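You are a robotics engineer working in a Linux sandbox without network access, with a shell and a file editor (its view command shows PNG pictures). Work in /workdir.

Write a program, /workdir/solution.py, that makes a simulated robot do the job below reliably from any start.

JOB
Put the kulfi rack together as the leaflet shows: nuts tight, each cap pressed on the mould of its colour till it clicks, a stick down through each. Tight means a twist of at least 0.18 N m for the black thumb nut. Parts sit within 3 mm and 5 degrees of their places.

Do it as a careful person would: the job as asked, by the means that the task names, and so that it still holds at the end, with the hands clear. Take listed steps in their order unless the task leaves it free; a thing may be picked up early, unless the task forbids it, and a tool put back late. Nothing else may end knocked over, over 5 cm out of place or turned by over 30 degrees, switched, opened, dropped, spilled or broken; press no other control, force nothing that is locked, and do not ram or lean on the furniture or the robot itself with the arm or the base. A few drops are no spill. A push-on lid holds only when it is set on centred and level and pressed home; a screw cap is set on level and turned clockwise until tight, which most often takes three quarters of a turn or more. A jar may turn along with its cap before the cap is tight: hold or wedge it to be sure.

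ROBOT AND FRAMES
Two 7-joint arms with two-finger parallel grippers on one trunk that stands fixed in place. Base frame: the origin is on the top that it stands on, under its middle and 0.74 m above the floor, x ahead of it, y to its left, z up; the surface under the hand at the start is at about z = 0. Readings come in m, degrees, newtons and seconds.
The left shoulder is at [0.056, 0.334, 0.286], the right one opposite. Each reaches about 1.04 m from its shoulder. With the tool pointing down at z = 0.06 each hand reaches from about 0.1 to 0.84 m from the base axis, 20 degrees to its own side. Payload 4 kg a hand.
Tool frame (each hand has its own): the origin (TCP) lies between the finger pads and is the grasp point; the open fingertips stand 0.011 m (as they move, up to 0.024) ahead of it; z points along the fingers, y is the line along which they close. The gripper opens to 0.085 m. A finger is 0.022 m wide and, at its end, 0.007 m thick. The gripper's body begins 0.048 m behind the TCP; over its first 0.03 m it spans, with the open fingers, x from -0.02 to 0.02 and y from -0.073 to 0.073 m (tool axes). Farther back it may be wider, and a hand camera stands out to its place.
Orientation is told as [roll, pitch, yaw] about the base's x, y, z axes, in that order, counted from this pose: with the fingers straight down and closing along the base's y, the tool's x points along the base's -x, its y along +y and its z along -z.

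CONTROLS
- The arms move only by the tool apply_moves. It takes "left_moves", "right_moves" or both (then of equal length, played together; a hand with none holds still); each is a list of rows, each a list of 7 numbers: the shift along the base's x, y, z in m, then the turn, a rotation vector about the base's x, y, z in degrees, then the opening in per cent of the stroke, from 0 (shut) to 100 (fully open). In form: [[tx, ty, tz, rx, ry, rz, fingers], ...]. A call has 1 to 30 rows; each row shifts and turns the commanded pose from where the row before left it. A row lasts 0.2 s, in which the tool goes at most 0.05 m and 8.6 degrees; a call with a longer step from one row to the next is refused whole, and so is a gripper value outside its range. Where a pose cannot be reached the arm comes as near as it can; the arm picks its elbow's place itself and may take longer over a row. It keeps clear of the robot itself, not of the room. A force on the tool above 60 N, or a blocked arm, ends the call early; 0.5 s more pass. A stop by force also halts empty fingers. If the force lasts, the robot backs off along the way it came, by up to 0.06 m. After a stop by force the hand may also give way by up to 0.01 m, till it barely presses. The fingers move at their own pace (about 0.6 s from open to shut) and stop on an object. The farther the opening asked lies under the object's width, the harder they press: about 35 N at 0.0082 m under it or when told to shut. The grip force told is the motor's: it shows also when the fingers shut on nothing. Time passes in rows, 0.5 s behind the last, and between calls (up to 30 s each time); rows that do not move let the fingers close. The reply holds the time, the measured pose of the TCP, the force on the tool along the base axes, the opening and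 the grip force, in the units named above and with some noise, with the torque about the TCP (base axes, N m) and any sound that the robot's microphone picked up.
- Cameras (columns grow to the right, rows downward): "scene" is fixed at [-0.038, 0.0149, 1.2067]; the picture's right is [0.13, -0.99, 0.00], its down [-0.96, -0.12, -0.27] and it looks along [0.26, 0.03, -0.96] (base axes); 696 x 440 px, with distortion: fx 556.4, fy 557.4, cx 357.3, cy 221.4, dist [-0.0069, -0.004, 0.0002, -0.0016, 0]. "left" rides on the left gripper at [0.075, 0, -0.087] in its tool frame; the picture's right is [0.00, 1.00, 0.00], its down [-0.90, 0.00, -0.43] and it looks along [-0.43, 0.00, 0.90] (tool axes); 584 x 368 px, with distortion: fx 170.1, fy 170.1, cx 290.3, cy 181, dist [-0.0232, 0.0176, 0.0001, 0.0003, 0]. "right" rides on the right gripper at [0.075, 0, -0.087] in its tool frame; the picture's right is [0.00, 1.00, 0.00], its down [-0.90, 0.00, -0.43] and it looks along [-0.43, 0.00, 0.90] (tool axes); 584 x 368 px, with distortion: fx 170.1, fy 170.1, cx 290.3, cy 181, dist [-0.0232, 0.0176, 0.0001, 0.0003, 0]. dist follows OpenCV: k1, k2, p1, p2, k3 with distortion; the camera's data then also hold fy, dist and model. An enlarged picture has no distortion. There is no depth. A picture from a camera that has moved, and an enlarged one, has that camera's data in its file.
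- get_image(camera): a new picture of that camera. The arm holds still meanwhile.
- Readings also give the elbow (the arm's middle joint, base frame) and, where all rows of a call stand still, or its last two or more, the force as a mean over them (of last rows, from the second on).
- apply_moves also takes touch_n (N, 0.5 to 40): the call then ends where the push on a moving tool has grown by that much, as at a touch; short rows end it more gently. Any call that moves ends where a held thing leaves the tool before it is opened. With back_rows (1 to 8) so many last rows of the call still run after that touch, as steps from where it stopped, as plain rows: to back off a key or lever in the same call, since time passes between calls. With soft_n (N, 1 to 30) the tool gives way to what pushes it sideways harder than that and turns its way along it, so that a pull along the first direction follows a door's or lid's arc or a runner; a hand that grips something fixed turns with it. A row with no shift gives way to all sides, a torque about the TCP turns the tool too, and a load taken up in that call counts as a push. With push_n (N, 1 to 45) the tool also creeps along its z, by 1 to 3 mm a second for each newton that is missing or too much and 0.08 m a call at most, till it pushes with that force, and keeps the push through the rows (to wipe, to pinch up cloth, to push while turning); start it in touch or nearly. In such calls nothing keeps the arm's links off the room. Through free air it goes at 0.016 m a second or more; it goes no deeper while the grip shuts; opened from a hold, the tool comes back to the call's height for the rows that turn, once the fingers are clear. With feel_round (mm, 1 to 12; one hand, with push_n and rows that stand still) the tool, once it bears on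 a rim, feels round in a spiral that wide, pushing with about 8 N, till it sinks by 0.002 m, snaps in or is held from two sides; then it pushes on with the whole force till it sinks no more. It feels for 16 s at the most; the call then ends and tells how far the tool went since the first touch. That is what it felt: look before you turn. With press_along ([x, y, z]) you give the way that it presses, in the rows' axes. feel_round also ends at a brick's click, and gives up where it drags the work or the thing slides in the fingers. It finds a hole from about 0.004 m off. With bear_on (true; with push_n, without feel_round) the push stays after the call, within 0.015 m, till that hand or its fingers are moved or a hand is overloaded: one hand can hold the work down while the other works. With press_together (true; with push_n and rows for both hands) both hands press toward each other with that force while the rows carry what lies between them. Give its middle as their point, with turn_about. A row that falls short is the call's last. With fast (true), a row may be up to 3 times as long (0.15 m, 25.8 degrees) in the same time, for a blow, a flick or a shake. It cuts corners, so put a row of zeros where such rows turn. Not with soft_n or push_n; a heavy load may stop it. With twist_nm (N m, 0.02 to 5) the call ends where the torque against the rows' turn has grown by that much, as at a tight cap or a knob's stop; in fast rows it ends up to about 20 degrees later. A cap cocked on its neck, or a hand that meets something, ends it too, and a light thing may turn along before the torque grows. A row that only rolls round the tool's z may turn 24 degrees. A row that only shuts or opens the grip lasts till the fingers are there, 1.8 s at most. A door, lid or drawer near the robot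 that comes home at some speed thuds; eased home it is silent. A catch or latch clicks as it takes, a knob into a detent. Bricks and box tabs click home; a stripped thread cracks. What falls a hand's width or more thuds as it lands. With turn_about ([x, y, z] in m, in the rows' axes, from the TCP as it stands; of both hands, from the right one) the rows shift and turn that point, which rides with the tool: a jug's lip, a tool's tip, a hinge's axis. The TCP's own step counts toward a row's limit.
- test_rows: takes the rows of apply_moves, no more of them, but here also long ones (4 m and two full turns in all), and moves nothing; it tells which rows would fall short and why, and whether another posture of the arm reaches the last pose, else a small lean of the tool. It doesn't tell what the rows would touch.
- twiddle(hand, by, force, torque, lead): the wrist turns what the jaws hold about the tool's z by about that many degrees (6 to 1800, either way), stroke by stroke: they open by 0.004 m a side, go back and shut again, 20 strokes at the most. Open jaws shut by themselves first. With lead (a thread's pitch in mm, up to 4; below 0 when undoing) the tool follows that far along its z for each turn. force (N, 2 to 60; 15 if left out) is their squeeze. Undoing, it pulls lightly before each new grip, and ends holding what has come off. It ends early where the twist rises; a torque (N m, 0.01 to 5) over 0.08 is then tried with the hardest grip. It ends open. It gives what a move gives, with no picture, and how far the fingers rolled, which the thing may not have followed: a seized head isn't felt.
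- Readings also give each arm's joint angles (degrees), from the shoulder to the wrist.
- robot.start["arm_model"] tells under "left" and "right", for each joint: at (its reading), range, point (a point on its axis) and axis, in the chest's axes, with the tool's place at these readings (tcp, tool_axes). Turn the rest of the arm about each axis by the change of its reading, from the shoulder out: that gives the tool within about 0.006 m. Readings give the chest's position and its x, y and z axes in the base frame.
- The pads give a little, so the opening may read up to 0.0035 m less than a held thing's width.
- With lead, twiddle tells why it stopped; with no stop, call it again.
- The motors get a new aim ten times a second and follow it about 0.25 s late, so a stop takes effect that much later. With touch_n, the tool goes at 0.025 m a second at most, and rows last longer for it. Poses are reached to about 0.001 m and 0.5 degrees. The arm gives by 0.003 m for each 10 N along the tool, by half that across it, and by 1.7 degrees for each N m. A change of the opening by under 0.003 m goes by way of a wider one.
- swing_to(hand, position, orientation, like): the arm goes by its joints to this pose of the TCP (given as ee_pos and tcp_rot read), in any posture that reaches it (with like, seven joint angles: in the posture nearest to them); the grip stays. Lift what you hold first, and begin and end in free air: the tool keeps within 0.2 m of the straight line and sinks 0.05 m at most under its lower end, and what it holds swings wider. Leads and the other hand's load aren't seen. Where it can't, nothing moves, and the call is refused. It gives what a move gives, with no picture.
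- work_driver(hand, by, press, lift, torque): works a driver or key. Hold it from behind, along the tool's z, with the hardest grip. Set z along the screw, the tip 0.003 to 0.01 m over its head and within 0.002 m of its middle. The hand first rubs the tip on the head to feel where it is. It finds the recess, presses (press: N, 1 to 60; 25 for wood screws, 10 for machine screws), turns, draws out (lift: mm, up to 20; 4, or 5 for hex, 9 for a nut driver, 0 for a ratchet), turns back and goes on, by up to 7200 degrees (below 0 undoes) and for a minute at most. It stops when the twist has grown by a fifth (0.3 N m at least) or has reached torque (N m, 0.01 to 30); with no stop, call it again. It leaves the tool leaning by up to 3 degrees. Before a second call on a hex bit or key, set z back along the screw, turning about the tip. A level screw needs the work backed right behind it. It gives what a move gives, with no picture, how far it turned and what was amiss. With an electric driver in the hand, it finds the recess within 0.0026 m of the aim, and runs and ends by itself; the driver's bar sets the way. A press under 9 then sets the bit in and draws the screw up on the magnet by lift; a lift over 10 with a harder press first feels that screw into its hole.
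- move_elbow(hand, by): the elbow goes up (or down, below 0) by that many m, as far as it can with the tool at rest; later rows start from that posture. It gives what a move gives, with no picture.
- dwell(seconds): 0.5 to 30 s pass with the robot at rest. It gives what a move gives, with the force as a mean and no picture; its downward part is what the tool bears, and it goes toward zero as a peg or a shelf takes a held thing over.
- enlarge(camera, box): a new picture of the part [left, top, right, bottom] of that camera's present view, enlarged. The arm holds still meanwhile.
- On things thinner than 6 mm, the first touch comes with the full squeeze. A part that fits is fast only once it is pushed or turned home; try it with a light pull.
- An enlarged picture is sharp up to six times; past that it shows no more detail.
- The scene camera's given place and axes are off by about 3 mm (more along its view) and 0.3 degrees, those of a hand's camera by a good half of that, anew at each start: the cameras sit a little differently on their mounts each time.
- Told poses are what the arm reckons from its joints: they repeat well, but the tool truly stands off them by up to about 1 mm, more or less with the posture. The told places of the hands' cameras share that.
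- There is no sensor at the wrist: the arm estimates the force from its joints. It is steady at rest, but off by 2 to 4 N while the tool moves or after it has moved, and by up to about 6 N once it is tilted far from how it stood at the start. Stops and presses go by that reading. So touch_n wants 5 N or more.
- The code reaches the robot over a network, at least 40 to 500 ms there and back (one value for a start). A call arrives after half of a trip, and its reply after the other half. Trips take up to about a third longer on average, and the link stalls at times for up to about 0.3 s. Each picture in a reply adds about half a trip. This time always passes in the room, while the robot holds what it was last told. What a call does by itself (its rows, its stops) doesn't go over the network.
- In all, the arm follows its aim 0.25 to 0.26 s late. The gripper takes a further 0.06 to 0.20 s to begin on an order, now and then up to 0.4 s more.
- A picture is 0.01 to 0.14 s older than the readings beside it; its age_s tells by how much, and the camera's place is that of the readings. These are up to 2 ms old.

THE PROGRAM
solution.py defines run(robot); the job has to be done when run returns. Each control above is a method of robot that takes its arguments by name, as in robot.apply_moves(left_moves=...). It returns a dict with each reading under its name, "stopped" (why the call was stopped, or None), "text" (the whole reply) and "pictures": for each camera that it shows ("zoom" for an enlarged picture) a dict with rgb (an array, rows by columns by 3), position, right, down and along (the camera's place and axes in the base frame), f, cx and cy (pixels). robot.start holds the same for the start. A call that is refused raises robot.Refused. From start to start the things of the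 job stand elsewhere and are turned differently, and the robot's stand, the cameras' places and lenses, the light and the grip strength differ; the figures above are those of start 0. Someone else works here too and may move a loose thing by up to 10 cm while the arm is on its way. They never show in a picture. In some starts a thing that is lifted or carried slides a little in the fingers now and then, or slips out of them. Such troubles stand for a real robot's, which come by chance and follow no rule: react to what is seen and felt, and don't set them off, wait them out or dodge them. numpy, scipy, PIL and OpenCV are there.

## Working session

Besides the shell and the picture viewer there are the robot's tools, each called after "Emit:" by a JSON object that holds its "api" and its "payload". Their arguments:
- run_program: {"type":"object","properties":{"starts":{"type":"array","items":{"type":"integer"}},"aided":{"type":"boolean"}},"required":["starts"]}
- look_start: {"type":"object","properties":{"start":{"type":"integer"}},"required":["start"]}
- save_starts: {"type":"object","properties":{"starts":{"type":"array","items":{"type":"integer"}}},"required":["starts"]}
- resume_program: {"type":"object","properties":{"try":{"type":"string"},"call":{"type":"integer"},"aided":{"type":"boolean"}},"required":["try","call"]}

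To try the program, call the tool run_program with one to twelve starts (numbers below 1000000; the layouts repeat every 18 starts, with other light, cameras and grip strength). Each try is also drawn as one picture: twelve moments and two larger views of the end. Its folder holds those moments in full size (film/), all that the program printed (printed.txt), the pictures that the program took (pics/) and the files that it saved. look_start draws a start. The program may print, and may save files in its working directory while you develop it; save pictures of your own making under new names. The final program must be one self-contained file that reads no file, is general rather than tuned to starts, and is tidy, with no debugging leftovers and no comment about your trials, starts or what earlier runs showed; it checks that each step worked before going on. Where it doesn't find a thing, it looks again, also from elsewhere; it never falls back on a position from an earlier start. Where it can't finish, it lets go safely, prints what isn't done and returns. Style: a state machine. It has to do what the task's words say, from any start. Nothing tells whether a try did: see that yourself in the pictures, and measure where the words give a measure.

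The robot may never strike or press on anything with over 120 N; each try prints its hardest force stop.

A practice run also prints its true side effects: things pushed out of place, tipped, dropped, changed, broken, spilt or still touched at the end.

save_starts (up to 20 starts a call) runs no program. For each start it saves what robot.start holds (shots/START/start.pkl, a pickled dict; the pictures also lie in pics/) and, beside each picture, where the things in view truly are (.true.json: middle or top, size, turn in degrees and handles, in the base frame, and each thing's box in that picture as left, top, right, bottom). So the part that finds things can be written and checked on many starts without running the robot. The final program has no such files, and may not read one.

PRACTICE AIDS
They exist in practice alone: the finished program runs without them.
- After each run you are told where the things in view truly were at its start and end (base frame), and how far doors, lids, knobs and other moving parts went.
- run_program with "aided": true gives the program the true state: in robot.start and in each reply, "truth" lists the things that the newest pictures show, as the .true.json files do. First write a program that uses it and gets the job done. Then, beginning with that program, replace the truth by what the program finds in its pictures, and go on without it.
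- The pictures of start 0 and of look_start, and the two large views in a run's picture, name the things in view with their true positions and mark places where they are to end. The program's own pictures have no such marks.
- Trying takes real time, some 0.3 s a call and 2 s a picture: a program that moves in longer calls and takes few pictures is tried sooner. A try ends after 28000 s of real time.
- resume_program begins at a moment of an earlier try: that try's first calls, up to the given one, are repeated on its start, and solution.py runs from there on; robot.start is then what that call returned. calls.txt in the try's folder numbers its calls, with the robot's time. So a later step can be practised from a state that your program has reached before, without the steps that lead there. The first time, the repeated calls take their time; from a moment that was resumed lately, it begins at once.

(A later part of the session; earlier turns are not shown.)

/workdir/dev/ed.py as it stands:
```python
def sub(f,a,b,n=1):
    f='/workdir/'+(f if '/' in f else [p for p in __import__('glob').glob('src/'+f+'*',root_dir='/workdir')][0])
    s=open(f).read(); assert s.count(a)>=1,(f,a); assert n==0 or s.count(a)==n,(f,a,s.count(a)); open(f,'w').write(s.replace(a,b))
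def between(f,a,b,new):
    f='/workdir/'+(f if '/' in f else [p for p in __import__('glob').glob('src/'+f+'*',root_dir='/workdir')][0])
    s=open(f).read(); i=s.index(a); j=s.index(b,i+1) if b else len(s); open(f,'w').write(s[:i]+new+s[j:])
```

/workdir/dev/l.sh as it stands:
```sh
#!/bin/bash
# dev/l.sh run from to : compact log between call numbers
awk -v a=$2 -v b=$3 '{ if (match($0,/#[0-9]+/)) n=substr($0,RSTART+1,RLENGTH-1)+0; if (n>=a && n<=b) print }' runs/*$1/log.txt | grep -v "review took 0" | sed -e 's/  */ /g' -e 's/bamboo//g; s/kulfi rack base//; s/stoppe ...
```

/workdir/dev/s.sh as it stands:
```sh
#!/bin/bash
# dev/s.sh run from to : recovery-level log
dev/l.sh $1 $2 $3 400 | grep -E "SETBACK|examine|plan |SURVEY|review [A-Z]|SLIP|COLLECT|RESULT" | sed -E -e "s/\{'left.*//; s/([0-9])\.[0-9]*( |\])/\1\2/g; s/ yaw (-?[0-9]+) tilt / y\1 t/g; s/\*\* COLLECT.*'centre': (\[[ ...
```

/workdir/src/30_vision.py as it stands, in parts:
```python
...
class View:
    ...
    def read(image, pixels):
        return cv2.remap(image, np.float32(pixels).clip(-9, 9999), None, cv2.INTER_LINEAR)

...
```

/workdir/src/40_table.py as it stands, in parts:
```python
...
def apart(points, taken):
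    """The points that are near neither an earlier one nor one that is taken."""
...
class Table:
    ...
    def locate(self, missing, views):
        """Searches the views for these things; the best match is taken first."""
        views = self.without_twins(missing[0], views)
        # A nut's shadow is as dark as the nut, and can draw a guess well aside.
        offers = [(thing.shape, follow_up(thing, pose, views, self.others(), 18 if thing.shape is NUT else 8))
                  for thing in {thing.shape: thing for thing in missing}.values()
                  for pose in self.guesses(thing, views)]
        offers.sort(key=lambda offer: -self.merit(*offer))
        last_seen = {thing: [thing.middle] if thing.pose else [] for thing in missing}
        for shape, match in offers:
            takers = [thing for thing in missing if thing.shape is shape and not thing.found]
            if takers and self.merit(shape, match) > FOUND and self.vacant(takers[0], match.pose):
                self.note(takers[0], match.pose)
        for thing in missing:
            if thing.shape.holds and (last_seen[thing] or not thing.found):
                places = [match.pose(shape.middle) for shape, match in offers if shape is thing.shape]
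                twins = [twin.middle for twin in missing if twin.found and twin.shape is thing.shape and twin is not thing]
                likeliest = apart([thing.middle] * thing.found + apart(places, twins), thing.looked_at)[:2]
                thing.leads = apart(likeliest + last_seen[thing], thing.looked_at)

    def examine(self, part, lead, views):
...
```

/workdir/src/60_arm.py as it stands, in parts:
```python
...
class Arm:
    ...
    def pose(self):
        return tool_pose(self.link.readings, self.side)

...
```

Emit:
{"api": "run_program", "payload": {"starts": [54,55,57,59,62,63,66,68,69,70], "aided": true}}

```text
start 54: the program ran to its end; ended at 115 s after 50 calls; force stops 0; side effects: none; picture: runs/041_start54/film.png
truly, at the start (base frame, m): kulfi rack base middle [0.194, -0.028, 0.031], turned -66.0 degrees; holed guide middle [0.275, -0.35, 0.022], turned -90.0 degrees; pink kulfi mould middle [0.378, 0.309, 0.039], turned 41.0 degrees; bamboo stick middle [0.349, -0.24, 0.069], turned -90.0 degrees; green kulfi mould middle [0.491, 0.211, 0.035], turned -60.0 degrees; bamboo stick middle [0.349, -0.28, 0.069], turned -90.0 degrees; orange kulfi mould middle [0.32, 0.174, 0.039], turned -134.0 degrees; bamboo stick middle [0.353, -0.32, 0.069], turned -90.0 degrees; blue kulfi mould middle [0.509, 0.343, 0.035], turned 102.0 degrees; bamboo stick middle [0.349, -0.359, 0.069], turned -90.0 degrees; black thumb nut middle [0.491, -0.551, 0.009], turned 94.0 degrees; black thumb nut middle [0.161, -0.285, 0.009], turned -124.0 degrees; pink mould cap middle [0.196, 0.457, 0.012], turned 95.0 degrees; green mould cap middle [0.351, 0.036, 0.012], turned -75.0 degrees; orange mould cap middle [0.16, 0.162, 0.012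], turned -177.0 degrees; blue mould cap middle [0.146, 0.271, 0.012], turned 78.0 degrees
truly, at the end (base frame, m): kulfi rack base middle [0.194, -0.028, 0.031], turned -66.0 degrees; holed guide middle [0.186, -0.153, 0.01], turned -75.0 degrees; pink kulfi mould middle [0.378, 0.309, 0.039], turned 41.0 degrees; bamboo stick middle [0.349, -0.24, 0.069], turned -90.0 degrees; green kulfi mould middle [0.491, 0.211, 0.035], turned -60.0 degrees; bamboo stick middle [0.349, -0.28, 0.069], turned -90.0 degrees; orange kulfi mould middle [0.32, 0.174, 0.039], turned -134.0 degrees; bamboo stick middle [0.353, -0.32, 0.069], turned -90.0 degrees; blue kulfi mould middle [0.509, 0.343, 0.035], turned 102.0 degrees; bamboo stick middle [0.349, -0.359, 0.069], turned -90.0 degrees; black thumb nut middle [0.491, -0.551, 0.009], turned 94.0 degrees; black thumb nut middle [0.161, -0.285, 0.009], turned -124.0 degrees; pink mould cap middle [0.196, 0.457, 0.012], turned 95.0 degrees; green mould cap middle [0.351, 0.036, 0.012], turned -75.0 degrees; orange mould cap middle [0.16, 0.162, 0.012], turned -177.0 degrees; blue mould cap middle [0.146, 0.271, 0.012], turned 78.0 degrees
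guide carry 47
^^
  File "solution.py", line 1522, in run
    step = getattr(self, step.name.lower())()
  File "solution.py", line 2042, in f
    try: return old(self)
                ~~~^^^^^^
  File "solution.py", line 1915, in recover
    self.table.review([arm.view()], near=arm.pose.p, held=move.part if self.laden else None)
    ~~~~~~~~~~~~~~~~~^^^^^^^^^^^^^^^^^^^^^^^^^^^^^^^^^^^^^^^^^^^^^^^^^^^^^^^^^^^^^^^^^^^^^^^
  File "solution.py", line 2016, in review
    try: r = _review(self, views, *a, **k)
             ~~~~~~~^^^^^^^^^^^^^^^^^^^^^^
  File "solution.py", line 880, in review
    self.locate(missing, views)
    ~~~~~~~~~~~^^^^^^^^^^^^^^^^
  File "solution.py", line 929, in locate
    likeliest = apart([thing.middle] * thing.found + apart(places, twins), thing.looked_at)[:2]
                      ~~~~~~~~~~~~~~~^~~~~~~~~~~~~
TypeError: can't multiply sequence by non-int of type 'numpy.bool'

guide carry 47
t 115.3 calls 50 cpu 30

start 55: the program ran to its end; ended at 559 s after 303 calls; force stops 0; side effects: none; picture: runs/041_start55/film.png
truly, at the start (base frame, m): kulfi rack base middle [0.387, 0.063, 0.031], turned 92.0 degrees; holed guide middle [0.267, -0.255, 0.022], turned -90.0 degrees; pink kulfi mould middle [0.317, 0.47, 0.039], turned -119.0 degrees; bamboo stick middle [0.342, -0.145, 0.069], turned -90.0 degrees; green kulfi mould middle [0.143, 0.389, 0.035], turned 10.0 degrees; bamboo stick middle [0.342, -0.185, 0.069], turned -90.0 degrees; orange kulfi mould middle [0.282, 0.199, 0.035], turned -111.0 degrees; bamboo stick middle [0.345, -0.226, 0.069], turned -90.0 degrees; blue kulfi mould middle [0.171, 0.304, 0.035], turned 13.0 degrees; bamboo stick middle [0.341, -0.265, 0.069], turned -90.0 degrees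; black thumb nut middle [0.393, -0.258, 0.013], turned 92.0 degrees; black thumb nut middle [0.501, -0.286, 0.009], turned 9.0 degrees; pink mould cap middle [0.186, 0.211, 0.012], turned 94.0 degrees; green mould cap middle [0.178, 0.532, 0.012], turned -45.0 degrees; orange mould cap middle [0.558, 0.509, 0.012], turned 19.0 degrees; blue mould cap middle [0.236, 0.084, 0.012], turned 125.0 degrees
truly, at the end (base frame, m): kulfi rack base middle [0.388, 0.064, 0.031], turned 92.0 degrees; holed guide middle [0.388, 0.064, 0.051], turned -88.0 degrees; pink kulfi mould middle [0.384, 0.151, 0.043], turned 175.0 degrees; bamboo stick middle [0.342, -0.145, 0.069], turned -90.0 degrees; green kulfi mould middle [0.386, 0.094, 0.043], turned 31.0 degrees; bamboo stick middle [0.342, -0.185, 0.069], turned -90.0 degrees; orange kulfi mould middle [0.389, 0.036, 0.043], turned -121.0 degrees; bamboo stick middle [0.345, -0.226, 0.069], turned -90.0 degrees; blue kulfi mould middle [0.256, 0.042, 0.019], turned -44.0 degrees; bamboo stick middle [0.341, -0.265, 0.069], turned -90.0 degrees; black thumb nut middle [0.384, 0.189, 0.068], turned 82.0 degrees; black thumb nut middle [0.392, -0.061, 0.068], turned -18.0 degrees; pink mould cap middle [0.186, 0.211, 0.012], turned 94.0 degrees; orange mould cap middle [0.558, 0.509, 0.012], turned 19.0 degrees; blue mould cap middle [0.236, 0.084, 0.012], turned 126.0 degrees; leaflet middle [0.582, 0.009, 0.133], turned -97.0 degrees
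guide carry 45 [ 263 -254   22] t0 OK@95
first nut carry 108 [132 -60   9] t0 OK@153
second nut carry 167 [ 462 -205    9] t0 OK@204
blue mould carry 299
^^
  File "solution.py", line 1522, in run
    step = getattr(self, step.name.lower())()
  File "solution.py", line 2042, in f
    try: return old(self)
                ~~~^^^^^^
  File "solution.py", line 1915, in recover
    self.table.review([arm.view()], near=arm.pose.p, held=move.part if self.laden else None)
    ~~~~~~~~~~~~~~~~~^^^^^^^^^^^^^^^^^^^^^^^^^^^^^^^^^^^^^^^^^^^^^^^^^^^^^^^^^^^^^^^^^^^^^^^
  File "solution.py", line 2016, in review
    try: r = _review(self, views, *a, **k)
             ~~~~~~~^^^^^^^^^^^^^^^^^^^^^^
  File "solution.py", line 880, in review
    self.locate(missing, views)
    ~~~~~~~~~~~^^^^^^^^^^^^^^^^
  File "solution.py", line 929, in locate
    likeliest = apart([thing.middle] * thing.found + apart(places, twins), thing.looked_at)[:2]
                      ~~~~~~~~~~~~~~~^~~~~~~~~~~~~
TypeError: can't multiply sequence by non-int of type 'numpy.bool'

guide carry 45 [ 263 -254   22] t0 OK@95
first nut carry 108 [132 -60   9] t0 OK@153
second nut carry 167 [ 462 -205    9] t0 OK@204
blue mould carry 299
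t 558.7 calls 303 cpu 126

start 57: the program ran to its end; ended at 125 s after 49 calls; force stops 0; side effects: none; picture: runs/041_start57/film.png
truly, at the start (base frame, m): kulfi rack base middle [0.328, 0.217, 0.031], turned -77.0 degrees; holed guide middle [0.225, -0.1, 0.022], turned -90.0 degrees; pink kulfi mould middle [0.12, 0.431, 0.035], turned -75.0 degrees; bamboo stick middle [0.299, 0.01, 0.069], turned -90.0 degrees; green kulfi mould middle [0.453, 0.534, 0.035], turned 56.0 degrees; bamboo stick middle [0.299, -0.03, 0.069], turned -90.0 degrees; orange kulfi mould middle [0.162, 0.242, 0.035], turned -113.0 degrees; bamboo stick middle [0.3, -0.07, 0.069], turned -90.0 degrees; blue kulfi mould middle [0.207, 0.53, 0.039], turned -84.0 degrees; bamboo stick middle [0.299, -0.11, 0.069], turned -90.0 degrees; black thumb nut middle [0.452, -0.095, 0.009], turned 18.0 degrees; black thumb nut middle [0.426, -0.246, 0.009], turned -161.0 degrees; pink mould cap middle [0.443, 0.739, 0.012], turned 147.0 degrees; green mould cap middle [0.196, 0.35, 0.012], turned -15.0 degrees; orange mould cap middle [0.325, 0.488, 0.016], turned -122.0 degrees; blue mould cap middle [0.072, 0.636, 0.012], turned 127.0 degrees
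truly, at the end (base frame, m): kulfi rack base middle [0.328, 0.217, 0.031], turned -77.0 degrees; holed guide middle [0.283, 0.208, 0.009], turned -78.0 degrees; pink kulfi mould middle [0.12, 0.431, 0.035], turned -75.0 degrees; bamboo stick middle [0.299, 0.01, 0.069], turned -90.0 degrees; green kulfi mould middle [0.453, 0.534, 0.035], turned 56.0 degrees; bamboo stick middle [0.299, -0.03, 0.069], turned -90.0 degrees; orange kulfi mould middle [0.162, 0.242, 0.035], turned -113.0 degrees; bamboo stick middle [0.301, -0.07, 0.069], turned -90.0 degrees; blue kulfi mould middle [0.207, 0.53, 0.039], turned -84.0 degrees; black thumb nut middle [0.452, -0.095, 0.009], turned 18.0 degrees; black thumb nut middle [0.426, -0.246, 0.009], turned -161.0 degrees; pink mould cap middle [0.443, 0.739, 0.012], turned 147.0 degrees; green mould cap middle [0.196, 0.35, 0.012], turned -15.0 degrees; orange mould cap middle [0.325, 0.488, 0.016], turned -122.0 degrees; blue mould cap middle [0.072, 0.636, 0.012], turned 127.0 degrees; black tray middle [0.289, 0.535, 0.006], turned -90.0 degrees
guide aim 46
^^
  File "solution.py", line 1522, in run
    step = getattr(self, step.name.lower())()
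  File "solution.py", line 2042, in f
    try: return old(self)
                ~~~^^^^^^
  File "solution.py", line 1915, in recover
    self.table.review([arm.view()], near=arm.pose.p, held=move.part if self.laden else None)
    ~~~~~~~~~~~~~~~~~^^^^^^^^^^^^^^^^^^^^^^^^^^^^^^^^^^^^^^^^^^^^^^^^^^^^^^^^^^^^^^^^^^^^^^^
  File "solution.py", line 2016, in review
    try: r = _review(self, views, *a, **k)
             ~~~~~~~^^^^^^^^^^^^^^^^^^^^^^
  File "solution.py", line 880, in review
    self.locate(missing, views)
    ~~~~~~~~~~~^^^^^^^^^^^^^^^^
  File "solution.py", line 929, in locate
    likeliest = apart([thing.middle] * thing.found + apart(places, twins), thing.looked_at)[:2]
                      ~~~~~~~~~~~~~~~^~~~~~~~~~~~~
TypeError: can't multiply sequence by non-int of type 'numpy.bool'

guide aim 46
t 124.8 calls 49 cpu 31

start 59: the program ran to its end; ended at 1411 s after 737 calls; force stops 0; side effects: none; picture: runs/041_start59/film.png
truly, at the start (base frame, m): kulfi rack base middle [0.313, 0.079, 0.031], turned -180.0 degrees; holed guide middle [0.275, -0.357, 0.022], turned -86.0 degrees; pink kulfi mould middle [0.496, 0.239, 0.035], turned 57.0 degrees; bamboo stick middle [0.341, -0.241, 0.069], turned -86.0 degrees; green kulfi mould middle [0.127, 0.195, 0.035], turned -125.0 degrees; bamboo stick middle [0.344, -0.281, 0.069], turned -86.0 degrees; orange kulfi mould middle [0.399, -0.072, 0.035], turned 126.0 degrees; bamboo stick middle [0.348, -0.321, 0.069], turned -86.0 degrees; blue kulfi mould middle [0.5, 0.341, 0.035], turned -101.0 degrees; bamboo stick middle [0.35, -0.361, 0.069], turned -86.0 degrees; black thumb nut middle [0.265, -0.163, 0.009], turned 165.0 degrees; black thumb nut middle [0.409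, -0.363, 0.013], turned 28.0 degrees; pink mould cap middle [0.339, 0.386, 0.016], turned 144.0 degrees; green mould cap middle [0.166, 0.356, 0.012], turned -130.0 degrees; orange mould cap middle [0.353, 0.51, 0.012], turned 67.0 degrees; blue mould cap middle [0.199, -0.048, 0.012], turned -52.0 degrees
truly, at the end (base frame, m): kulfi rack base middle [0.313, 0.079, 0.031], turned 180.0 degrees; holed guide middle [0.313, 0.079, 0.051], turned 180.0 degrees; pink kulfi mould middle [0.399, 0.079, 0.043], turned 39.0 degrees; bamboo stick middle [0.399, 0.079, 0.077], turned -90.0 degrees; green kulfi mould middle [0.342, 0.079, 0.043], turned -163.0 degrees; bamboo stick middle [0.342, 0.079, 0.077], turned -126.0 degrees; orange kulfi mould middle [0.285, 0.079, 0.043], turned 116.0 degrees; bamboo stick middle [0.284, 0.079, 0.077], turned 80.0 degrees; blue kulfi mould middle [0.227, 0.08, 0.043], turned -139.0 degrees; bamboo stick middle [0.23, 0.287, 0.002], turned -3.0 degrees; black thumb nut middle [0.438, 0.078, 0.068], turned 124.0 degrees; black thumb nut middle [0.188, 0.079, 0.068], turned 132.0 degrees; pink mould cap middle [0.399, 0.079, 0.082], turned 112.0 degrees; green mould cap middle [0.342, 0.079, 0.082], turned -131.0 degrees; orange mould cap middle [0.285, 0.079, 0.082], turned 9.0 degrees; blue mould cap middle [0.227, 0.08, 0.082], turned -48.0 degrees
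guide aim 46 [312 174  14] t0 OK@86
orange mould grasp 230 [368 -97  19] t82 OK@271
stick for the green cap carry 474 [361  31  43] t50 OK@544
stick for the orange cap carry 563 [219 197   2] t90 OK@657
stick for the blue cap aim 677 [230 287   2] t90 FAIL@737
t 1411.0 calls 737 cpu 418

start 62: the program ran to its end; ended at 1594 s after 816 calls; force stops 0; side effects: none; picture: runs/041_start62/film.png
truly, at the start (base frame, m): kulfi rack base middle [0.359, -0.12, 0.031], turned -91.0 degrees; holed guide middle [0.272, -0.46, 0.022], turned -87.0 degrees; pink kulfi mould middle [0.456, 0.274, 0.035], turned 119.0 degrees; bamboo stick middle [0.341, -0.346, 0.069], turned -87.0 degrees; green kulfi mould middle [0.413, 0.086, 0.039], turned 31.0 degrees; bamboo stick middle [0.345, -0.386, 0.069], turned -87.0 degrees; orange kulfi mould middle [0.241, -0.107, 0.035], turned 67.0 degrees; bamboo stick middle [0.348, -0.427, 0.069], turned -87.0 degrees; blue kulfi mould middle [0.47, 0.19, 0.035], turned -15.0 degrees; bamboo stick middle [0.35, -0.467, 0.069], turned -87.0 degrees; black thumb nut middle [0.572, -0.523, 0.009], turned -95.0 degrees; black thumb nut middle [0.422, -0.522, 0.013], turned -154.0 degrees; pink mould cap middle [0.292, 0.22, 0.016], turned -90.0 degrees; green mould cap middle [0.295, 0.129, 0.016], turned 113.0 degrees; orange mould cap middle [0.196, 0.38, 0.012], turned 169.0 degrees; blue mould cap middle [0.107, 0.216, 0.012], turned 38.0 degrees
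truly, at the end (base frame, m): kulfi rack base middle [0.359, -0.119, 0.031], turned -92.0 degrees; holed guide middle [0.36, -0.12, 0.051], turned -92.0 degrees; pink kulfi mould middle [0.362, -0.033, 0.043], turned 79.0 degrees; bamboo stick middle [0.362, -0.033, 0.077], turned -101.0 degrees; green kulfi mould middle [0.36, -0.091, 0.043], turned 20.0 degrees; bamboo stick middle [0.361, -0.091, 0.077], turned -10.0 degrees; orange kulfi mould middle [0.359, -0.149, 0.043], turned 68.0 degrees; bamboo stick middle [0.359, -0.205, 0.077], turned 175.0 degrees; blue kulfi mould middle [0.358, -0.206, 0.043], turned -176.0 degrees; bamboo stick middle [0.359, -0.148, 0.077], turned -58.0 degrees; black thumb nut middle [0.356, -0.244, 0.068], turned -146.0 degrees; black thumb nut middle [0.362, 0.005, 0.068], turned -142.0 degrees; pink mould cap middle [0.362, -0.033, 0.082], turned -103.0 degrees; green mould cap middle [0.36, -0.091, 0.082], turned 106.0 degrees; orange mould cap middle [0.359, -0.149, 0.082], turned 125.0 degrees; blue mould cap middle [0.359, -0.205, 0.082], turned 72.0 degrees
guide grasp 41 [ 272 -460   22] t0 OK@81
second nut carry 122 [ 388 -289    9] t0 OK@189
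blue mould carry 281 [527 211  19] t82 OK@352
green cap grasp 421 [295 130  16] t0 OK@459
orange cap grasp 476 [196 387  12] t0 OK@518
stick for the orange cap carry 613 [ 367 -331   12] t95 OK@712
stick for the blue cap carry 733 [375 190   6] t90 OK@812
t 1594.2 calls 816 cpu 486

start 63: the program ran to its end; ended at 2204 s after 1131 calls; force stops 0; side effects: none; picture: runs/041_start63/film.png
truly, at the start (base frame, m): kulfi rack base middle [0.35, -0.041, 0.031], turned -89.0 degrees; holed guide middle [0.275, -0.35, 0.022], turned -90.0 degrees; bamboo stick middle [0.349, -0.24, 0.069], turned -90.0 degrees; green kulfi mould middle [0.168, 0.411, 0.035], turned 17.0 degrees; bamboo stick middle [0.349, -0.28, 0.069], turned -90.0 degrees; orange kulfi mould middle [0.163, 0.172, 0.035], turned -33.0 degrees; bamboo stick middle [0.353, -0.321, 0.069], turned -90.0 degrees; blue kulfi mould middle [0.419, 0.339, 0.039], turned -108.0 degrees; bamboo stick middle [0.349, -0.36, 0.069], turned -90.0 degrees; black thumb nut middle [0.489, -0.353, 0.009], turned -132.0 degrees; black thumb nut middle [0.421, -0.251, 0.013], turned -7.0 degrees; pink mould cap middle [0.238, 0.067, 0.012], turned 48.0 degrees; green mould cap middle [0.124, 0.247, 0.012], turned -89.0 degrees; orange mould cap middle [0.277, 0.186, 0.016], turned -173.0 degrees; blue mould cap middle [0.197, -0.076, 0.012], turned 46.0 degrees; leaflet middle [0.596, -0.094, 0.133], turned -93.0 degrees
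truly, at the end (base frame, m): kulfi rack base middle [0.351, -0.041, 0.031], turned -90.0 degrees; holed guide middle [0.351, -0.041, 0.051], turned 90.0 degrees; pink kulfi mould middle [0.352, 0.045, 0.043], turned -5.0 degrees; bamboo stick middle [0.32, -0.186, 0.002], turned -97.0 degrees; green kulfi mould middle [0.351, -0.012, 0.043], turned 29.0 degrees; bamboo stick middle [0.349, -0.279, 0.069], turned -90.0 degrees; orange kulfi mould middle [0.351, -0.07, 0.043], turned -59.0 degrees; bamboo stick middle [0.353, -0.322, 0.069], turned -90.0 degrees; blue kulfi mould middle [0.351, -0.129, 0.043], turned -165.0 degrees; bamboo stick middle [0.349, -0.359, 0.069], turned -90.0 degrees; black thumb nut middle [0.351, -0.166, 0.068], turned 115.0 degrees; black thumb nut middle [0.35, 0.084, 0.068], turned -39.0 degrees; pink mould cap middle [0.352, 0.045, 0.082], turned 66.0 degrees; green mould cap middle [0.351, -0.012, 0.082], turned 161.0 degrees; orange mould cap middle [0.351, -0.07, 0.082], turned 169.0 degrees; blue mould cap middle [0.352, -0.127, 0.085], turned 21.0 degrees
guide carry 45 [ 252 -104    9] t3 OK@118
second nut grasp 155 [ 488 -354    9] t0 OK@221
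pink mould grasp 233 [283 504  35] t0 OK@270
green cap carry 385 [163 175  12] t180 OK@497
stick for the pink cap carry 651 [ 320 -186    2] t90 FAIL@810
t 2204.1 calls 1131 cpu 889

start 66: the program ran to its end; ended at 1598 s after 817 calls; force stops 0; side effects: none; picture: runs/041_start66/film.png
truly, at the start (base frame, m): kulfi rack base middle [0.354, -0.027, 0.031], turned -91.0 degrees; holed guide middle [0.284, -0.347, 0.022], turned -92.0 degrees; pink kulfi mould middle [0.103, 0.219, 0.035], turned 70.0 degrees; bamboo stick middle [0.363, -0.24, 0.069], turned -92.0 degrees; green kulfi mould middle [0.364, 0.514, 0.035], turned 15.0 degrees; bamboo stick middle [0.361, -0.28, 0.069], turned -92.0 degrees; orange kulfi mould middle [0.278, 0.32, 0.039], turned 176.0 degrees; bamboo stick middle [0.36, -0.32, 0.069], turned -92.0 degrees; blue kulfi mould middle [0.265, 0.102, 0.035], turned -6.0 degrees; bamboo stick middle [0.358, -0.36, 0.069], turned -92.0 degrees; black thumb nut middle [0.272, -0.148, 0.009], turned -59.0 degrees; black thumb nut middle [0.2, -0.393, 0.009], turned -13.0 degrees; pink mould cap middle [0.304, 0.245, 0.016], turned -8.0 degrees; green mould cap middle [0.508, 0.238, 0.012], turned -62.0 degrees; orange mould cap middle [0.592, 0.387, 0.012], turned -23.0 degrees; blue mould cap middle [0.186, 0.266, 0.012], turned 166.0 degrees
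truly, at the end (base frame, m): kulfi rack base middle [0.354, -0.028, 0.031], turned -91.0 degrees; holed guide middle [0.354, -0.028, 0.051], turned -91.0 degrees; pink kulfi mould middle [0.355, 0.058, 0.043], turned 136.0 degrees; bamboo stick middle [0.401, 0.087, 0.009], turned 11.0 degrees; green kulfi mould middle [0.355, 0.0, 0.043], turned -52.0 degrees; bamboo stick middle [0.356, 0.057, 0.077], turned -82.0 degrees; orange kulfi mould middle [0.354, -0.058, 0.043], turned 128.0 degrees; bamboo stick middle [0.355, 0.0, 0.077], turned -68.0 degrees; blue kulfi mould middle [0.353, -0.115, 0.043], turned -11.0 degrees; bamboo stick middle [0.355, -0.057, 0.077], turned -122.0 degrees; black thumb nut middle [0.355, 0.097, 0.068], turned -98.0 degrees; black thumb nut middle [0.353, -0.153, 0.068], turned -143.0 degrees; pink mould cap middle [0.355, 0.058, 0.082], turned -25.0 degrees; green mould cap middle [0.355, 0.0, 0.082], turned -101.0 degrees; orange mould cap middle [0.354, -0.058, 0.082], turned -40.0 degrees; blue mould cap middle [0.354, -0.114, 0.082], turned 132.0 degrees
first nut grasp 71 [ 272 -148    9] t0 OK@120
green mould carry 220 [354  87 113] t3 OK@264
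orange mould grasp 275 [277 320  39] t0 OK@317
stick for the pink cap carry 521 [452 -68   2] t90 OK@594
stick for the green cap grasp 612 [ 359 -319   69] t0 OK@652
stick for the orange cap carry 668 [281 -12   2] t90 OK@743
stick for the blue cap carry 757 [401  87   9] t84 FAIL@817
t 1598.0 calls 817 cpu 512

start 68: the program ran to its end; ended at 66 s after 30 calls; force stops 0; side effects: none; picture: runs/041_start68/film.png
truly, at the start (base frame, m): kulfi rack base middle [0.398, -0.144, 0.031], turned -89.0 degrees; holed guide middle [0.275, -0.45, 0.022], turned -90.0 degrees; pink kulfi mould middle [0.296, 0.168, 0.039], turned 140.0 degrees; bamboo stick middle [0.349, -0.34, 0.069], turned -90.0 degrees; green kulfi mould middle [0.397, 0.387, 0.035], turned 164.0 degrees; bamboo stick middle [0.349, -0.38, 0.069], turned -90.0 degrees; orange kulfi mould middle [0.141, 0.214, 0.035], turned 112.0 degrees; bamboo stick middle [0.35, -0.42, 0.069], turned -90.0 degrees; blue kulfi mould middle [0.378, 0.151, 0.039], turned -74.0 degrees; bamboo stick middle [0.349, -0.46, 0.069], turned -90.0 degrees; black thumb nut middle [0.499, -0.493, 0.009], turned 158.0 degrees; black thumb nut middle [0.483, -0.383, 0.009], turned -75.0 degrees; pink mould cap middle [0.285, -0.092, 0.012], turned -122.0 degrees; green mould cap middle [0.167, -0.239, 0.012], turned -127.0 degrees; orange mould cap middle [0.098, 0.117, 0.012], turned -144.0 degrees; blue mould cap middle [0.272, 0.393, 0.012], turned -104.0 degrees
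truly, at the end (base frame, m): kulfi rack base middle [0.398, -0.144, 0.031], turned -89.0 degrees; holed guide middle [0.275, -0.45, 0.022], turned -90.0 degrees; pink kulfi mould middle [0.296, 0.168, 0.039], turned 140.0 degrees; bamboo stick middle [0.349, -0.34, 0.069], turned -90.0 degrees; green kulfi mould middle [0.397, 0.387, 0.035], turned 164.0 degrees; bamboo stick middle [0.349, -0.38, 0.069], turned -90.0 degrees; orange kulfi mould middle [0.141, 0.214, 0.035], turned 112.0 degrees; bamboo stick middle [0.35, -0.42, 0.069], turned -90.0 degrees; blue kulfi mould middle [0.378, 0.151, 0.039], turned -74.0 degrees; bamboo stick middle [0.349, -0.46, 0.069], turned -90.0 degrees; black thumb nut middle [0.499, -0.493, 0.009], turned 158.0 degrees; black thumb nut middle [0.483, -0.383, 0.009], turned -75.0 degrees; pink mould cap middle [0.285, -0.092, 0.012], turned -122.0 degrees; green mould cap middle [0.167, -0.239, 0.012], turned -127.0 degrees; orange mould cap middle [0.098, 0.117, 0.012], turned -144.0 degrees; blue mould cap middle [0.272, 0.393, 0.012], turned -104.0 degrees
 line 2057, in run
    job.run()
    ~~~~~~~^^
  File "solution.py", line 1522, in run
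    step = getattr(self, step.name.lower())()
  File "solution.py", line 2042, in f
    try: return old(self)
                ~~~^^^^^^
  File "solution.py", line 1693, in survey
    self.table.review(views)
    ~~~~~~~~~~~~~~~~~^^^^^^^
  File "solution.py", line 2016, in review
    try: r = _review(self, views, *a, **k)
             ~~~~~~~^^^^^^^^^^^^^^^^^^^^^^
  File "solution.py", line 880, in review
    self.locate(missing, views)
    ~~~~~~~~~~~^^^^^^^^^^^^^^^^
  File "solution.py", line 929, in locate
    likeliest = apart([thing.middle] * thing.found + apart(places, twins), thing.looked_at)[:2]
                       ^^^^^^^^^^^^
  File "solution.py", line 259, in middle
    return self.pose(self.shape.middle)
           ~~~~~~~~~^^^^^^^^^^^^^^^^^^^
TypeError: 'NoneType' object is not callable

t 65.4 calls 30 cpu 20

start 69: the program ran to its end; ended at 1478 s after 814 calls; force stops 0; side effects: none; picture: runs/041_start69/film.png
truly, at the start (base frame, m): kulfi rack base middle [0.334, -0.085, 0.031], turned -99.0 degrees; holed guide middle [0.238, -0.404, 0.022], turned -92.0 degrees; pink kulfi mould middle [0.243, 0.247, 0.039], turned -29.0 degrees; bamboo stick middle [0.316, -0.297, 0.069], turned -92.0 degrees; green kulfi mould middle [0.303, 0.45, 0.035], turned -132.0 degrees; bamboo stick middle [0.314, -0.337, 0.069], turned -92.0 degrees; orange kulfi mould middle [0.447, 0.238, 0.035], turned 175.0 degrees; bamboo stick middle [0.316, -0.378, 0.069], turned -92.0 degrees; blue kulfi mould middle [0.37, 0.319, 0.039], turned -15.0 degrees; bamboo stick middle [0.311, -0.417, 0.069], turned -92.0 degrees; black thumb nut middle [0.444, -0.401, 0.009], turned -157.0 degrees; black thumb nut middle [0.138, -0.364,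 0.009], turned -19.0 degrees; pink mould cap middle [0.071, 0.235, 0.012], turned -47.0 degrees; green mould cap middle [0.088, -0.183, 0.012], turned -38.0 degrees; orange mould cap middle [0.153, 0.39, 0.012], turned -171.0 degrees; blue mould cap middle [0.184, 0.044, 0.012], turned 25.0 degrees
truly, at the end (base frame, m): kulfi rack base middle [0.334, -0.085, 0.031], turned -99.0 degrees; holed guide middle [0.334, -0.085, 0.051], turned 81.0 degrees; pink kulfi mould middle [0.348, 0.0, 0.043], turned -42.0 degrees; bamboo stick middle [0.348, 0.001, 0.077], turned -89.0 degrees; green kulfi mould middle [0.338, -0.057, 0.043], turned 146.0 degrees; bamboo stick middle [0.321, -0.169, 0.077], turned -132.0 degrees; orange kulfi mould middle [0.328, -0.114, 0.043], turned -51.0 degrees; bamboo stick middle [0.338, -0.057, 0.077], turned -112.0 degrees; blue kulfi mould middle [0.32, -0.171, 0.043], turned -172.0 degrees; bamboo stick middle [0.33, -0.113, 0.077], turned -90.0 degrees; black thumb nut middle [0.354, 0.039, 0.068], turned 179.0 degrees; black thumb nut middle [0.314, -0.208, 0.068], turned -96.0 degrees; pink mould cap middle [0.348, 0.0, 0.082], turned -40.0 degrees; green mould cap middle [0.338, -0.057, 0.082], turned -40.0 degrees; orange mould cap middle [0.33, -0.113, 0.083], turned -156.0 degrees; blue mould cap middle [0.321, -0.169, 0.083], turned -6.0 degrees
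first nut carry 78 [ 395 -167    9] t0 OK@124
second nut carry 142 [135 -59   9] t0 OK@187
orange mould carry 257 [448 242  19] t82 OK@327
blue mould carry 342 [352 192  23] t82 OK@384
pink cap grasp 398 [ 79 234  12] t0 OK@465
stick for the green cap aim 651 [234 -30   2] t90 OK@722
stick for the orange cap grasp 735 [ 313 -413   69] t4 OK@779
t 1478.2 calls 814 cpu 361

start 70: the program ran to its end; ended at 2134 s after 991 calls; force stops 0; side effects: kulfi stick on the floor; picture: runs/041_start70/film.png
truly, at the start (base frame, m): kulfi rack base middle [0.306, -0.111, 0.031], turned -129.0 degrees; holed guide middle [0.275, -0.44, 0.022], turned -89.0 degrees; pink kulfi mould middle [0.417, 0.084, 0.039], turned 144.0 degrees; bamboo stick middle [0.347, -0.328, 0.069], turned -89.0 degrees; green kulfi mould middle [0.226, 0.341, 0.035], turned -23.0 degrees; bamboo stick middle [0.347, -0.368, 0.069], turned -89.0 degrees; orange kulfi mould middle [0.507, 0.287, 0.035], turned 164.0 degrees; bamboo stick middle [0.352, -0.409, 0.069], turned -89.0 degrees; blue kulfi mould middle [0.349, 0.306, 0.039], turned -118.0 degrees; bamboo stick middle [0.349, -0.448, 0.069], turned -89.0 degrees; black thumb nut middle [0.144, -0.307, 0.009], turned -55.0 degrees; black thumb nut middle [0.463, -0.658, 0.009], turned 123.0 degrees; pink mould cap middle [0.501, 0.178, 0.012], turned 43.0 degrees; green mould cap middle [0.285, 0.128, 0.016], turned -81.0 degrees; orange mould cap middle [0.187, 0.087, 0.012], turned 131.0 degrees; blue mould cap middle [0.392, 0.393, 0.012], turned -162.0 degrees
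truly, at the end (base frame, m): kulfi rack base middle [0.306, -0.111, 0.031], turned -129.0 degrees; holed guide middle [0.306, -0.111, 0.051], turned 51.0 degrees; pink kulfi mould middle [0.361, -0.044, 0.043], turned 103.0 degrees; bamboo stick middle [0.36, -0.045, 0.077], turned -98.0 degrees; green kulfi mould middle [0.325, -0.089, 0.043], turned 112.0 degrees; bamboo stick middle [0.325, -0.089, 0.077], turned -99.0 degrees; orange kulfi mould middle [0.288, -0.134, 0.043], turned 85.0 degrees; bamboo stick middle [0.289, -0.133, 0.077], turned -103.0 degrees; blue kulfi mould middle [0.251, -0.178, 0.043], turned 46.0 degrees; bamboo stick middle [0.318, 0.958, -0.738], turned 179.0 degrees; black thumb nut middle [0.385, -0.014, 0.068], turned 120.0 degrees; black thumb nut middle [0.463, -0.658, 0.009], turned 124.0 degrees; pink mould cap middle [0.36, -0.044, 0.082], turned 31.0 degrees; green mould cap middle [0.325, -0.089, 0.082], turned -83.0 degrees; orange mould cap middle [0.288, -0.134, 0.082], turned 101.0 degrees; blue mould cap middle [0.251, -0.178, 0.082], turned 140.0 degrees
second nut grasp 131 [ 463 -658    9] t0 FAIL@225
green mould carry 320 [264 218  23] t82 OK@391
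blue mould carry 429 [257 -26  19] t82 OK@499
stick for the green cap carry 747 [ 327 -146   47] t46 OK@818
stick for the blue cap carry 866 [ 225 -219   55] t90 FAIL@988
t 2133.9 calls 991 cpu 538
```

```bash
cd /workdir && python - <<'E'
exec(open('dev/ed.py').read())
sub('40',"""                places = [match.pose(shape.middle) for shape, match in offers if shape is thing.shape]
                twins = [twin.middle for twin in missing if twin.found and twin.shape is thing.shape and twin is not thing]
                likeliest = apart([thing.middle] * thing.found + apart(places, twins), thing.looked_at)[:2]
""","""                twins = [twin.middle for twin in missing if twin.found and twin.shape is thing.shape and twin is not thing]
                places = apart([match.pose(shape.middle) for shape, match in offers if shape is thing.shape], twins)
                likeliest = apart([thing.middle] + places if thing.found else places, thing.looked_at)[:2]
""")
E
for s in 59 63 66 70; do echo == $s; done; dev/s.sh 041_start59 677 737; echo; dev/s.sh 041_start63 520 1131; echo; dev/s.sh 041_start66 757 817; echo; dev/s.sh 041_start70 125 225; echo;  dev/s.sh 041_start70 866 990
```

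```text
== 59
== 63
== 66
== 70
 review STICK  [226 224 2] y87 t90 s 0.76
 TRUE [0.23, 0.287, 0]
 #691 examine 4v lead [230 290 2] 13s mid [230 289 4] tilt 90 |  stick err [0 2 1] tilt 90
 plan 15.8s None
[1278s #691] SURVEY stick for the blue cap
 plan 17.2s None
[1351s #713] SURVEY stick for the blue cap
 plan 16.9s None
[1411s #737] SURVEY stick for the blue cap
 ** RESULT stick for the blue cap aim 677 [230 287 2] t90 FAIL@737

 plan 2.1s right cost 0 w 0 pick [196 -76 38] y-124 t180 place [350 -129 107] y-139 t179 spot None
 !! SETBACK the blue cap does not sit in its place 
 #558 examine 4v lead [351 -128 85] 15s NOTHING
[1038s #558] SURVEY blue cap
 review CAP blue MISSING
 #587 examine 4v lead [514 -688 12] 11s NOTHING
 #595 examine 4v lead [332 -690 12] 12s NOTHING
[1129s #595] SURVEY blue cap
 review CAP blue MISSING
 #627 examine 4v lead [474 -685 65] 11s NOTHING
 #635 examine 4v lead [332 -801 12] 13s NOTHING
[1213s #635] SURVEY blue cap
 plan 1.2s right cost 0 w 0 pick [347 -241 118] y-128 t178 place [349 44 126] y-131 t179 spot None
 review CAP blue [326 -109 8] y0 t0 s 0.49
 ** SLIP stick for the pink cap carry 0 7
 !! SETBACK the right arm was stopped: the held thing left the tool (practice) 
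 review STICK  [253 -179 2] y-6 t90 s 0.66
 TRUE [0.32, -0.186, 0]
 #664 examine 4v lead [548 -274 15] 11s NOTHING
 #672 examine 4v lead [318 -187 2] 15s mid [319 -186 2] tilt 90 |  stick err [-1 -0 -0] tilt 90
 plan 0.8s left cost 15 w 0 pick [272 -180 25] y172 t145 place [358 54 122] y-131 t125 spot None
 review CAP blue [393 -110 -0] y0 t0 s 0.40
 !! SETBACK the fingers met something over the stick for the pink cap 
 #696 examine 4v lead [394 -111 12] 14s mid [350 -127 85] tilt 5 | blue mould cap err [-1 -0 -0] tilt 5
 #704 examine 4v lead [319 -186 2] 16s mid [319 -186 2] tilt 90 |  stick err [-1 -0 -0] tilt 90
 plan 1.1s left cost 19 w 0 pick [273 -180 25] y172 t144 place [341 35 122] y48 t125 spot None
 !! SETBACK the fingers met something over the stick for the pink cap 
 #723 examine 4v lead [319 -186 2] 17s mid [319 -186 1] tilt 90 |  stick err [-1 -0 -0] tilt 90
 plan 0.9s left cost 23 w 0 pick [273 -180 25] y172 t144 place [352 56 122] y-101 t125 spot None
 !! SETBACK the fingers met something over the stick for the pink cap 
 #742 examine 4v lead [320 -186 1] 16s mid [319 -186 2] tilt 90 |  stick err [-1 -0 -0] tilt 90
 plan 0.9s left cost 26 w 0 pick [273 -180 25] y172 t144 place [337 40 122] y18 t125 spot None
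 !! SETBACK the fingers met something over the stick for the pink cap 
 #761 examine 4v lead [320 -186 2] 15s mid [319 -187 2] tilt 90 |  stick err [-1 -0 -0] tilt 90
 plan 0.8s left cost 30 w 0 pick [272 -180 25] y172 t144 place [361 48 122] y-161 t124 spot None
 !! SETBACK the fingers met something over the stick for the pink cap 
 #780 examine 4v lead [319 -186 2] 14s mid [318 -187 2] tilt 89 |  stick err [-1 -0 -0] tilt 90
 plan 1.0s left cost 35 w 0 pick [272 -180 25] y172 t143 place [358 54 122] y-131 t125 spot None
 !! SETBACK the fingers met something over the stick for the pink cap 
 #799 examine 4v lead [319 -186 1] 18s mid [319 -187 1] tilt 90 |  stick err [-1 -0 -0] tilt 90
 plan 1.0s left cost 39 w 0 pick [273 -180 25] y172 t145 place [341 35 122] y48 t125 spot None
 !! SETBACK the fingers met something over the stick for the pink cap 
 ** RESULT stick for the pink cap carry 651 [320 -186 2] t90 FAIL@810
 #818 examine 4v lead [319 -186 1] 15s mid [319 -186 2] tilt 90 |  stick err [-1 -0 -0] tilt 90
 plan 0.9s left cost 15 w 0 pick [273 -180 25] y172 t144 place [358 -4 122] y-131 t125 spot None
 !! SETBACK the fingers met something over the stick for the green cap 
 #838 examine 4v lead [319 -186 2] 17s mid [319 -186 3] tilt 90 |  stick err [-0 -0 0] tilt 90
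 plan 1.1s left cost 19 w 0 pick [273 -180 25] y172 t144 place [339 -20 122] y33 t125 spot None
 !! SETBACK the fingers met something over the stick for the green cap 
 #857 examine 4v lead [320 -186 3] 15s mid [319 -186 2] tilt 90 |  stick err [-0 -0 0] tilt 90
 plan 0.9s left cost 22 w 0 pick [273 -180 25] y172 t144 place [352 -1 122] y-101 t125 spot None
 !! SETBACK the fingers met something over the stick for the green cap 
 #876 examine 4v lead [319 -186 2] 15s mid [319 -187 2] tilt 89 |  stick err [-0 -0 -0] tilt 90
 plan 1.0s left cost 27 w 0 pick [273 -180 25] y172 t144 place [337 -14 122] y3 t125 spot None
 !! SETBACK the fingers met something over the stick for the green cap 
 #895 examine 4v lead [319 -186 2] 14s mid [319 -186 2] tilt 90 |  stick err [-1 -0 -0] tilt 90
 plan 0.7s left cost 30 w 0 pick [273 -180 25] y172 t144 place [361 -9 122] y-161 t124 spot None
 !! SETBACK the fingers met something over the stick for the green cap 
 #914 examine 4v lead [319 -186 2] 11s mid [319 -186 2] tilt 90 |  stick err [-0 -0 0] tilt 90
 plan 0.6s left cost 34 w 0 pick [273 -180 25] y172 t144 place [344 -24 122] y63 t125 spot None
 !! SETBACK the fingers met something over the stick for the green cap 
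 #933 examine 4v lead [319 -186 2] 15s mid [319 -186 2] tilt 90 |  stick err [-1 -0 -0] tilt 90
 plan 0.6s left cost 39 w 0 pick [273 -180 25] y172 t145 place [358 -4 122] y-131 t125 spot None
 !! SETBACK the fingers met something over the stick for the green cap 
 #952 examine 4v lead [320 -186 2] 10s mid [318 -187 2] tilt 88 |  stick err [-2 -0 0] tilt 90
 plan 63.5s right cost 8 w 0 pick [280 -182 25] y172 t176 place [460 136 25] y90 t175 spot [460 35 2] y90 t90.0
 !! SETBACK the fingers met something over the stick for the green cap 
 #975 examine 4v lead [318 -186 2] 12s mid [319 -186 2] tilt 90 |  stick err [-1 -0 -0] tilt 90
 plan 0.6s left cost 15 w 0 pick [273 -180 25] y172 t145 place [358 -62 122] y-131 t125 spot None
 !! SETBACK the fingers met something over the stick for the orange cap 
 #1000 examine 4v lead [319 -186 2] 15s mid [319 -186 2] tilt 90 |  stick err [-1 -0 -0] tilt 90
 plan 0.9s left cost 19 w 0 pick [273 -180 25] y172 t144 place [338 -75 122] y18 t125 spot None
 !! SETBACK the fingers met something over the stick for the orange cap 
 #1019 examine 4v lead [320 -186 2] 17s mid [319 -187 1] tilt 90 |  stick err [-1 -0 -0] tilt 90
 plan 0.9s left cost 23 w 0 pick [273 -180 25] y172 t144 place [337 -69 122] y-11 t125 spot None
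 !! SETBACK the fingers met something over the stick for the orange cap 
 #1038 examine 4v lead [319 -186 1] 16s mid [319 -187 2] tilt 90 |  stick err [-1 -0 -0] tilt 90
 plan 1.0s left cost 27 w 0 pick [272 -180 25] y172 t144 place [362 -67 122] y-161 t124 spot None
 !! SETBACK the fingers met something over the stick for the orange cap 
 #1057 examine 4v lead [320 -186 2] 12s mid [319 -187 3] tilt 90 |  stick err [-1 -0 1] tilt 90
 plan 0.8s left cost 31 w 0 pick [273 -180 25] y172 t145 place [341 -81 122] y48 t125 spot None
 !! SETBACK the fingers met something over the stick for the orange cap 
 #1076 examine 4v lead [320 -186 3] 11s mid [319 -186 2] tilt 91 |  stick err [-1 -0 0] tilt 90
 plan 0.8s left cost 35 w 0 pick [273 -180 25] y172 t144 place [358 -62 122] y-131 t125 spot None
 !! SETBACK the fingers met something over the stick for the orange cap 
 #1096 examine 4v lead [320 -186 2] 10s mid [319 -187 4] tilt 90 |  stick err [-0 -1 1] tilt 90
 plan 0.6s left cost 39 w 0 pick [273 -181 25] y172 t145 place [338 -75 122] y18 t125 spot None
 !! SETBACK the fingers met something over the stick for the orange cap 
 #1115 examine 4v lead [320 -186 4] 10s mid [318 -187 2] tilt 91 |  stick err [-1 -0 -0] tilt 90
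 plan 0.6s left cost 43 w 0 pick [272 -180 25] y172 t144 place [337 -69 122] y-11 t125 spot None
 !! SETBACK the fingers met something over the stick for the orange cap 

 review STICK  [388 125 53] y-0 t5 s 0.75
 TRUE [0.401, 0.087, 0]
 #770 examine 4v lead [382 125 118] 14s mid [398 86 9] tilt 84 |  stick err [-2 -1 -0] tilt 84
 plan 33.9s None
[1449s #770] SURVEY stick for the blue cap
 plan 30.9s None
[1528s #793] SURVEY stick for the blue cap
 plan 32.0s None
[1598s #817] SURVEY stick for the blue cap
 ** RESULT stick for the blue cap carry 757 [401 87 9] t84 FAIL@817

 ** SLIP second nut grasp 1 4
 !! SETBACK the right arm was stopped: the held thing left the tool (practice) 
 review NUT black [464 -656 -0] y0 t0 s 0.73
 TRUE [0.463, -0.658, 0]
 #144 examine 4v lead [465 -656 9] 7s NOTHING
 #152 examine 4v lead [305 -771 9] 7s NOTHING
[322s #152] SURVEY second nut
 review NUT black [462 -653 -0] y-0 t0 s 0.80
 #182 examine 4v lead [421 57 13] 6s NOTHING
 #190 examine 4v lead [247 -168 62] 6s NOTHING
[415s #190] SURVEY second nut
 review NUT black [463 -655 -0] y-0 t0 s 0.78
 #225 examine 4v lead [378 -54 17] 7s mid [323 -77 50] tilt 28 | no truth near
 plan 1.9s None
[504s #225] SURVEY second nut
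 ** RESULT second nut grasp 131 [463 -658 9] t0 FAIL@225
 plan 0.6s left cost 0 w 0 pick [416 85 79] y141 t180 place [359 -41 83] y92 t180 spot None

 review STICK  [166 -201 2] y-37 t90 s 0.78
 TRUE [0.225, -0.219, 0]
 #882 examine 4v lead [218 -241 2] 14s mid [224 -217 51] tilt 89 |  stick err [-0 1 -4] tilt 90
 plan 70.3s left cost 3 w 0 pick [180 -183 65] y142 t179 place [320 515 25] y90 t180 spot [320 395 2] y90 t90.0
 #911 examine 4v lead [319 460 13] 13s NOTHING
[1926s #911] SURVEY stick for the blue cap
 review STICK  MISSING
 #940 examine 4v lead [198 -739 55] 11s NOTHING
 #948 examine 4v lead [191 -783 2] 10s NOTHING
[2019s #948] SURVEY stick for the blue cap
 review STICK  MISSING
 #980 examine 4v lead [350 -365 69] 9s NOTHING
 #988 examine 4v lead [350 -405 69] 13s NOTHING
[2112s #988] SURVEY stick for the blue cap
 ** RESULT stick for the blue cap carry 866 [225 -219 55] t90 FAIL@988
```

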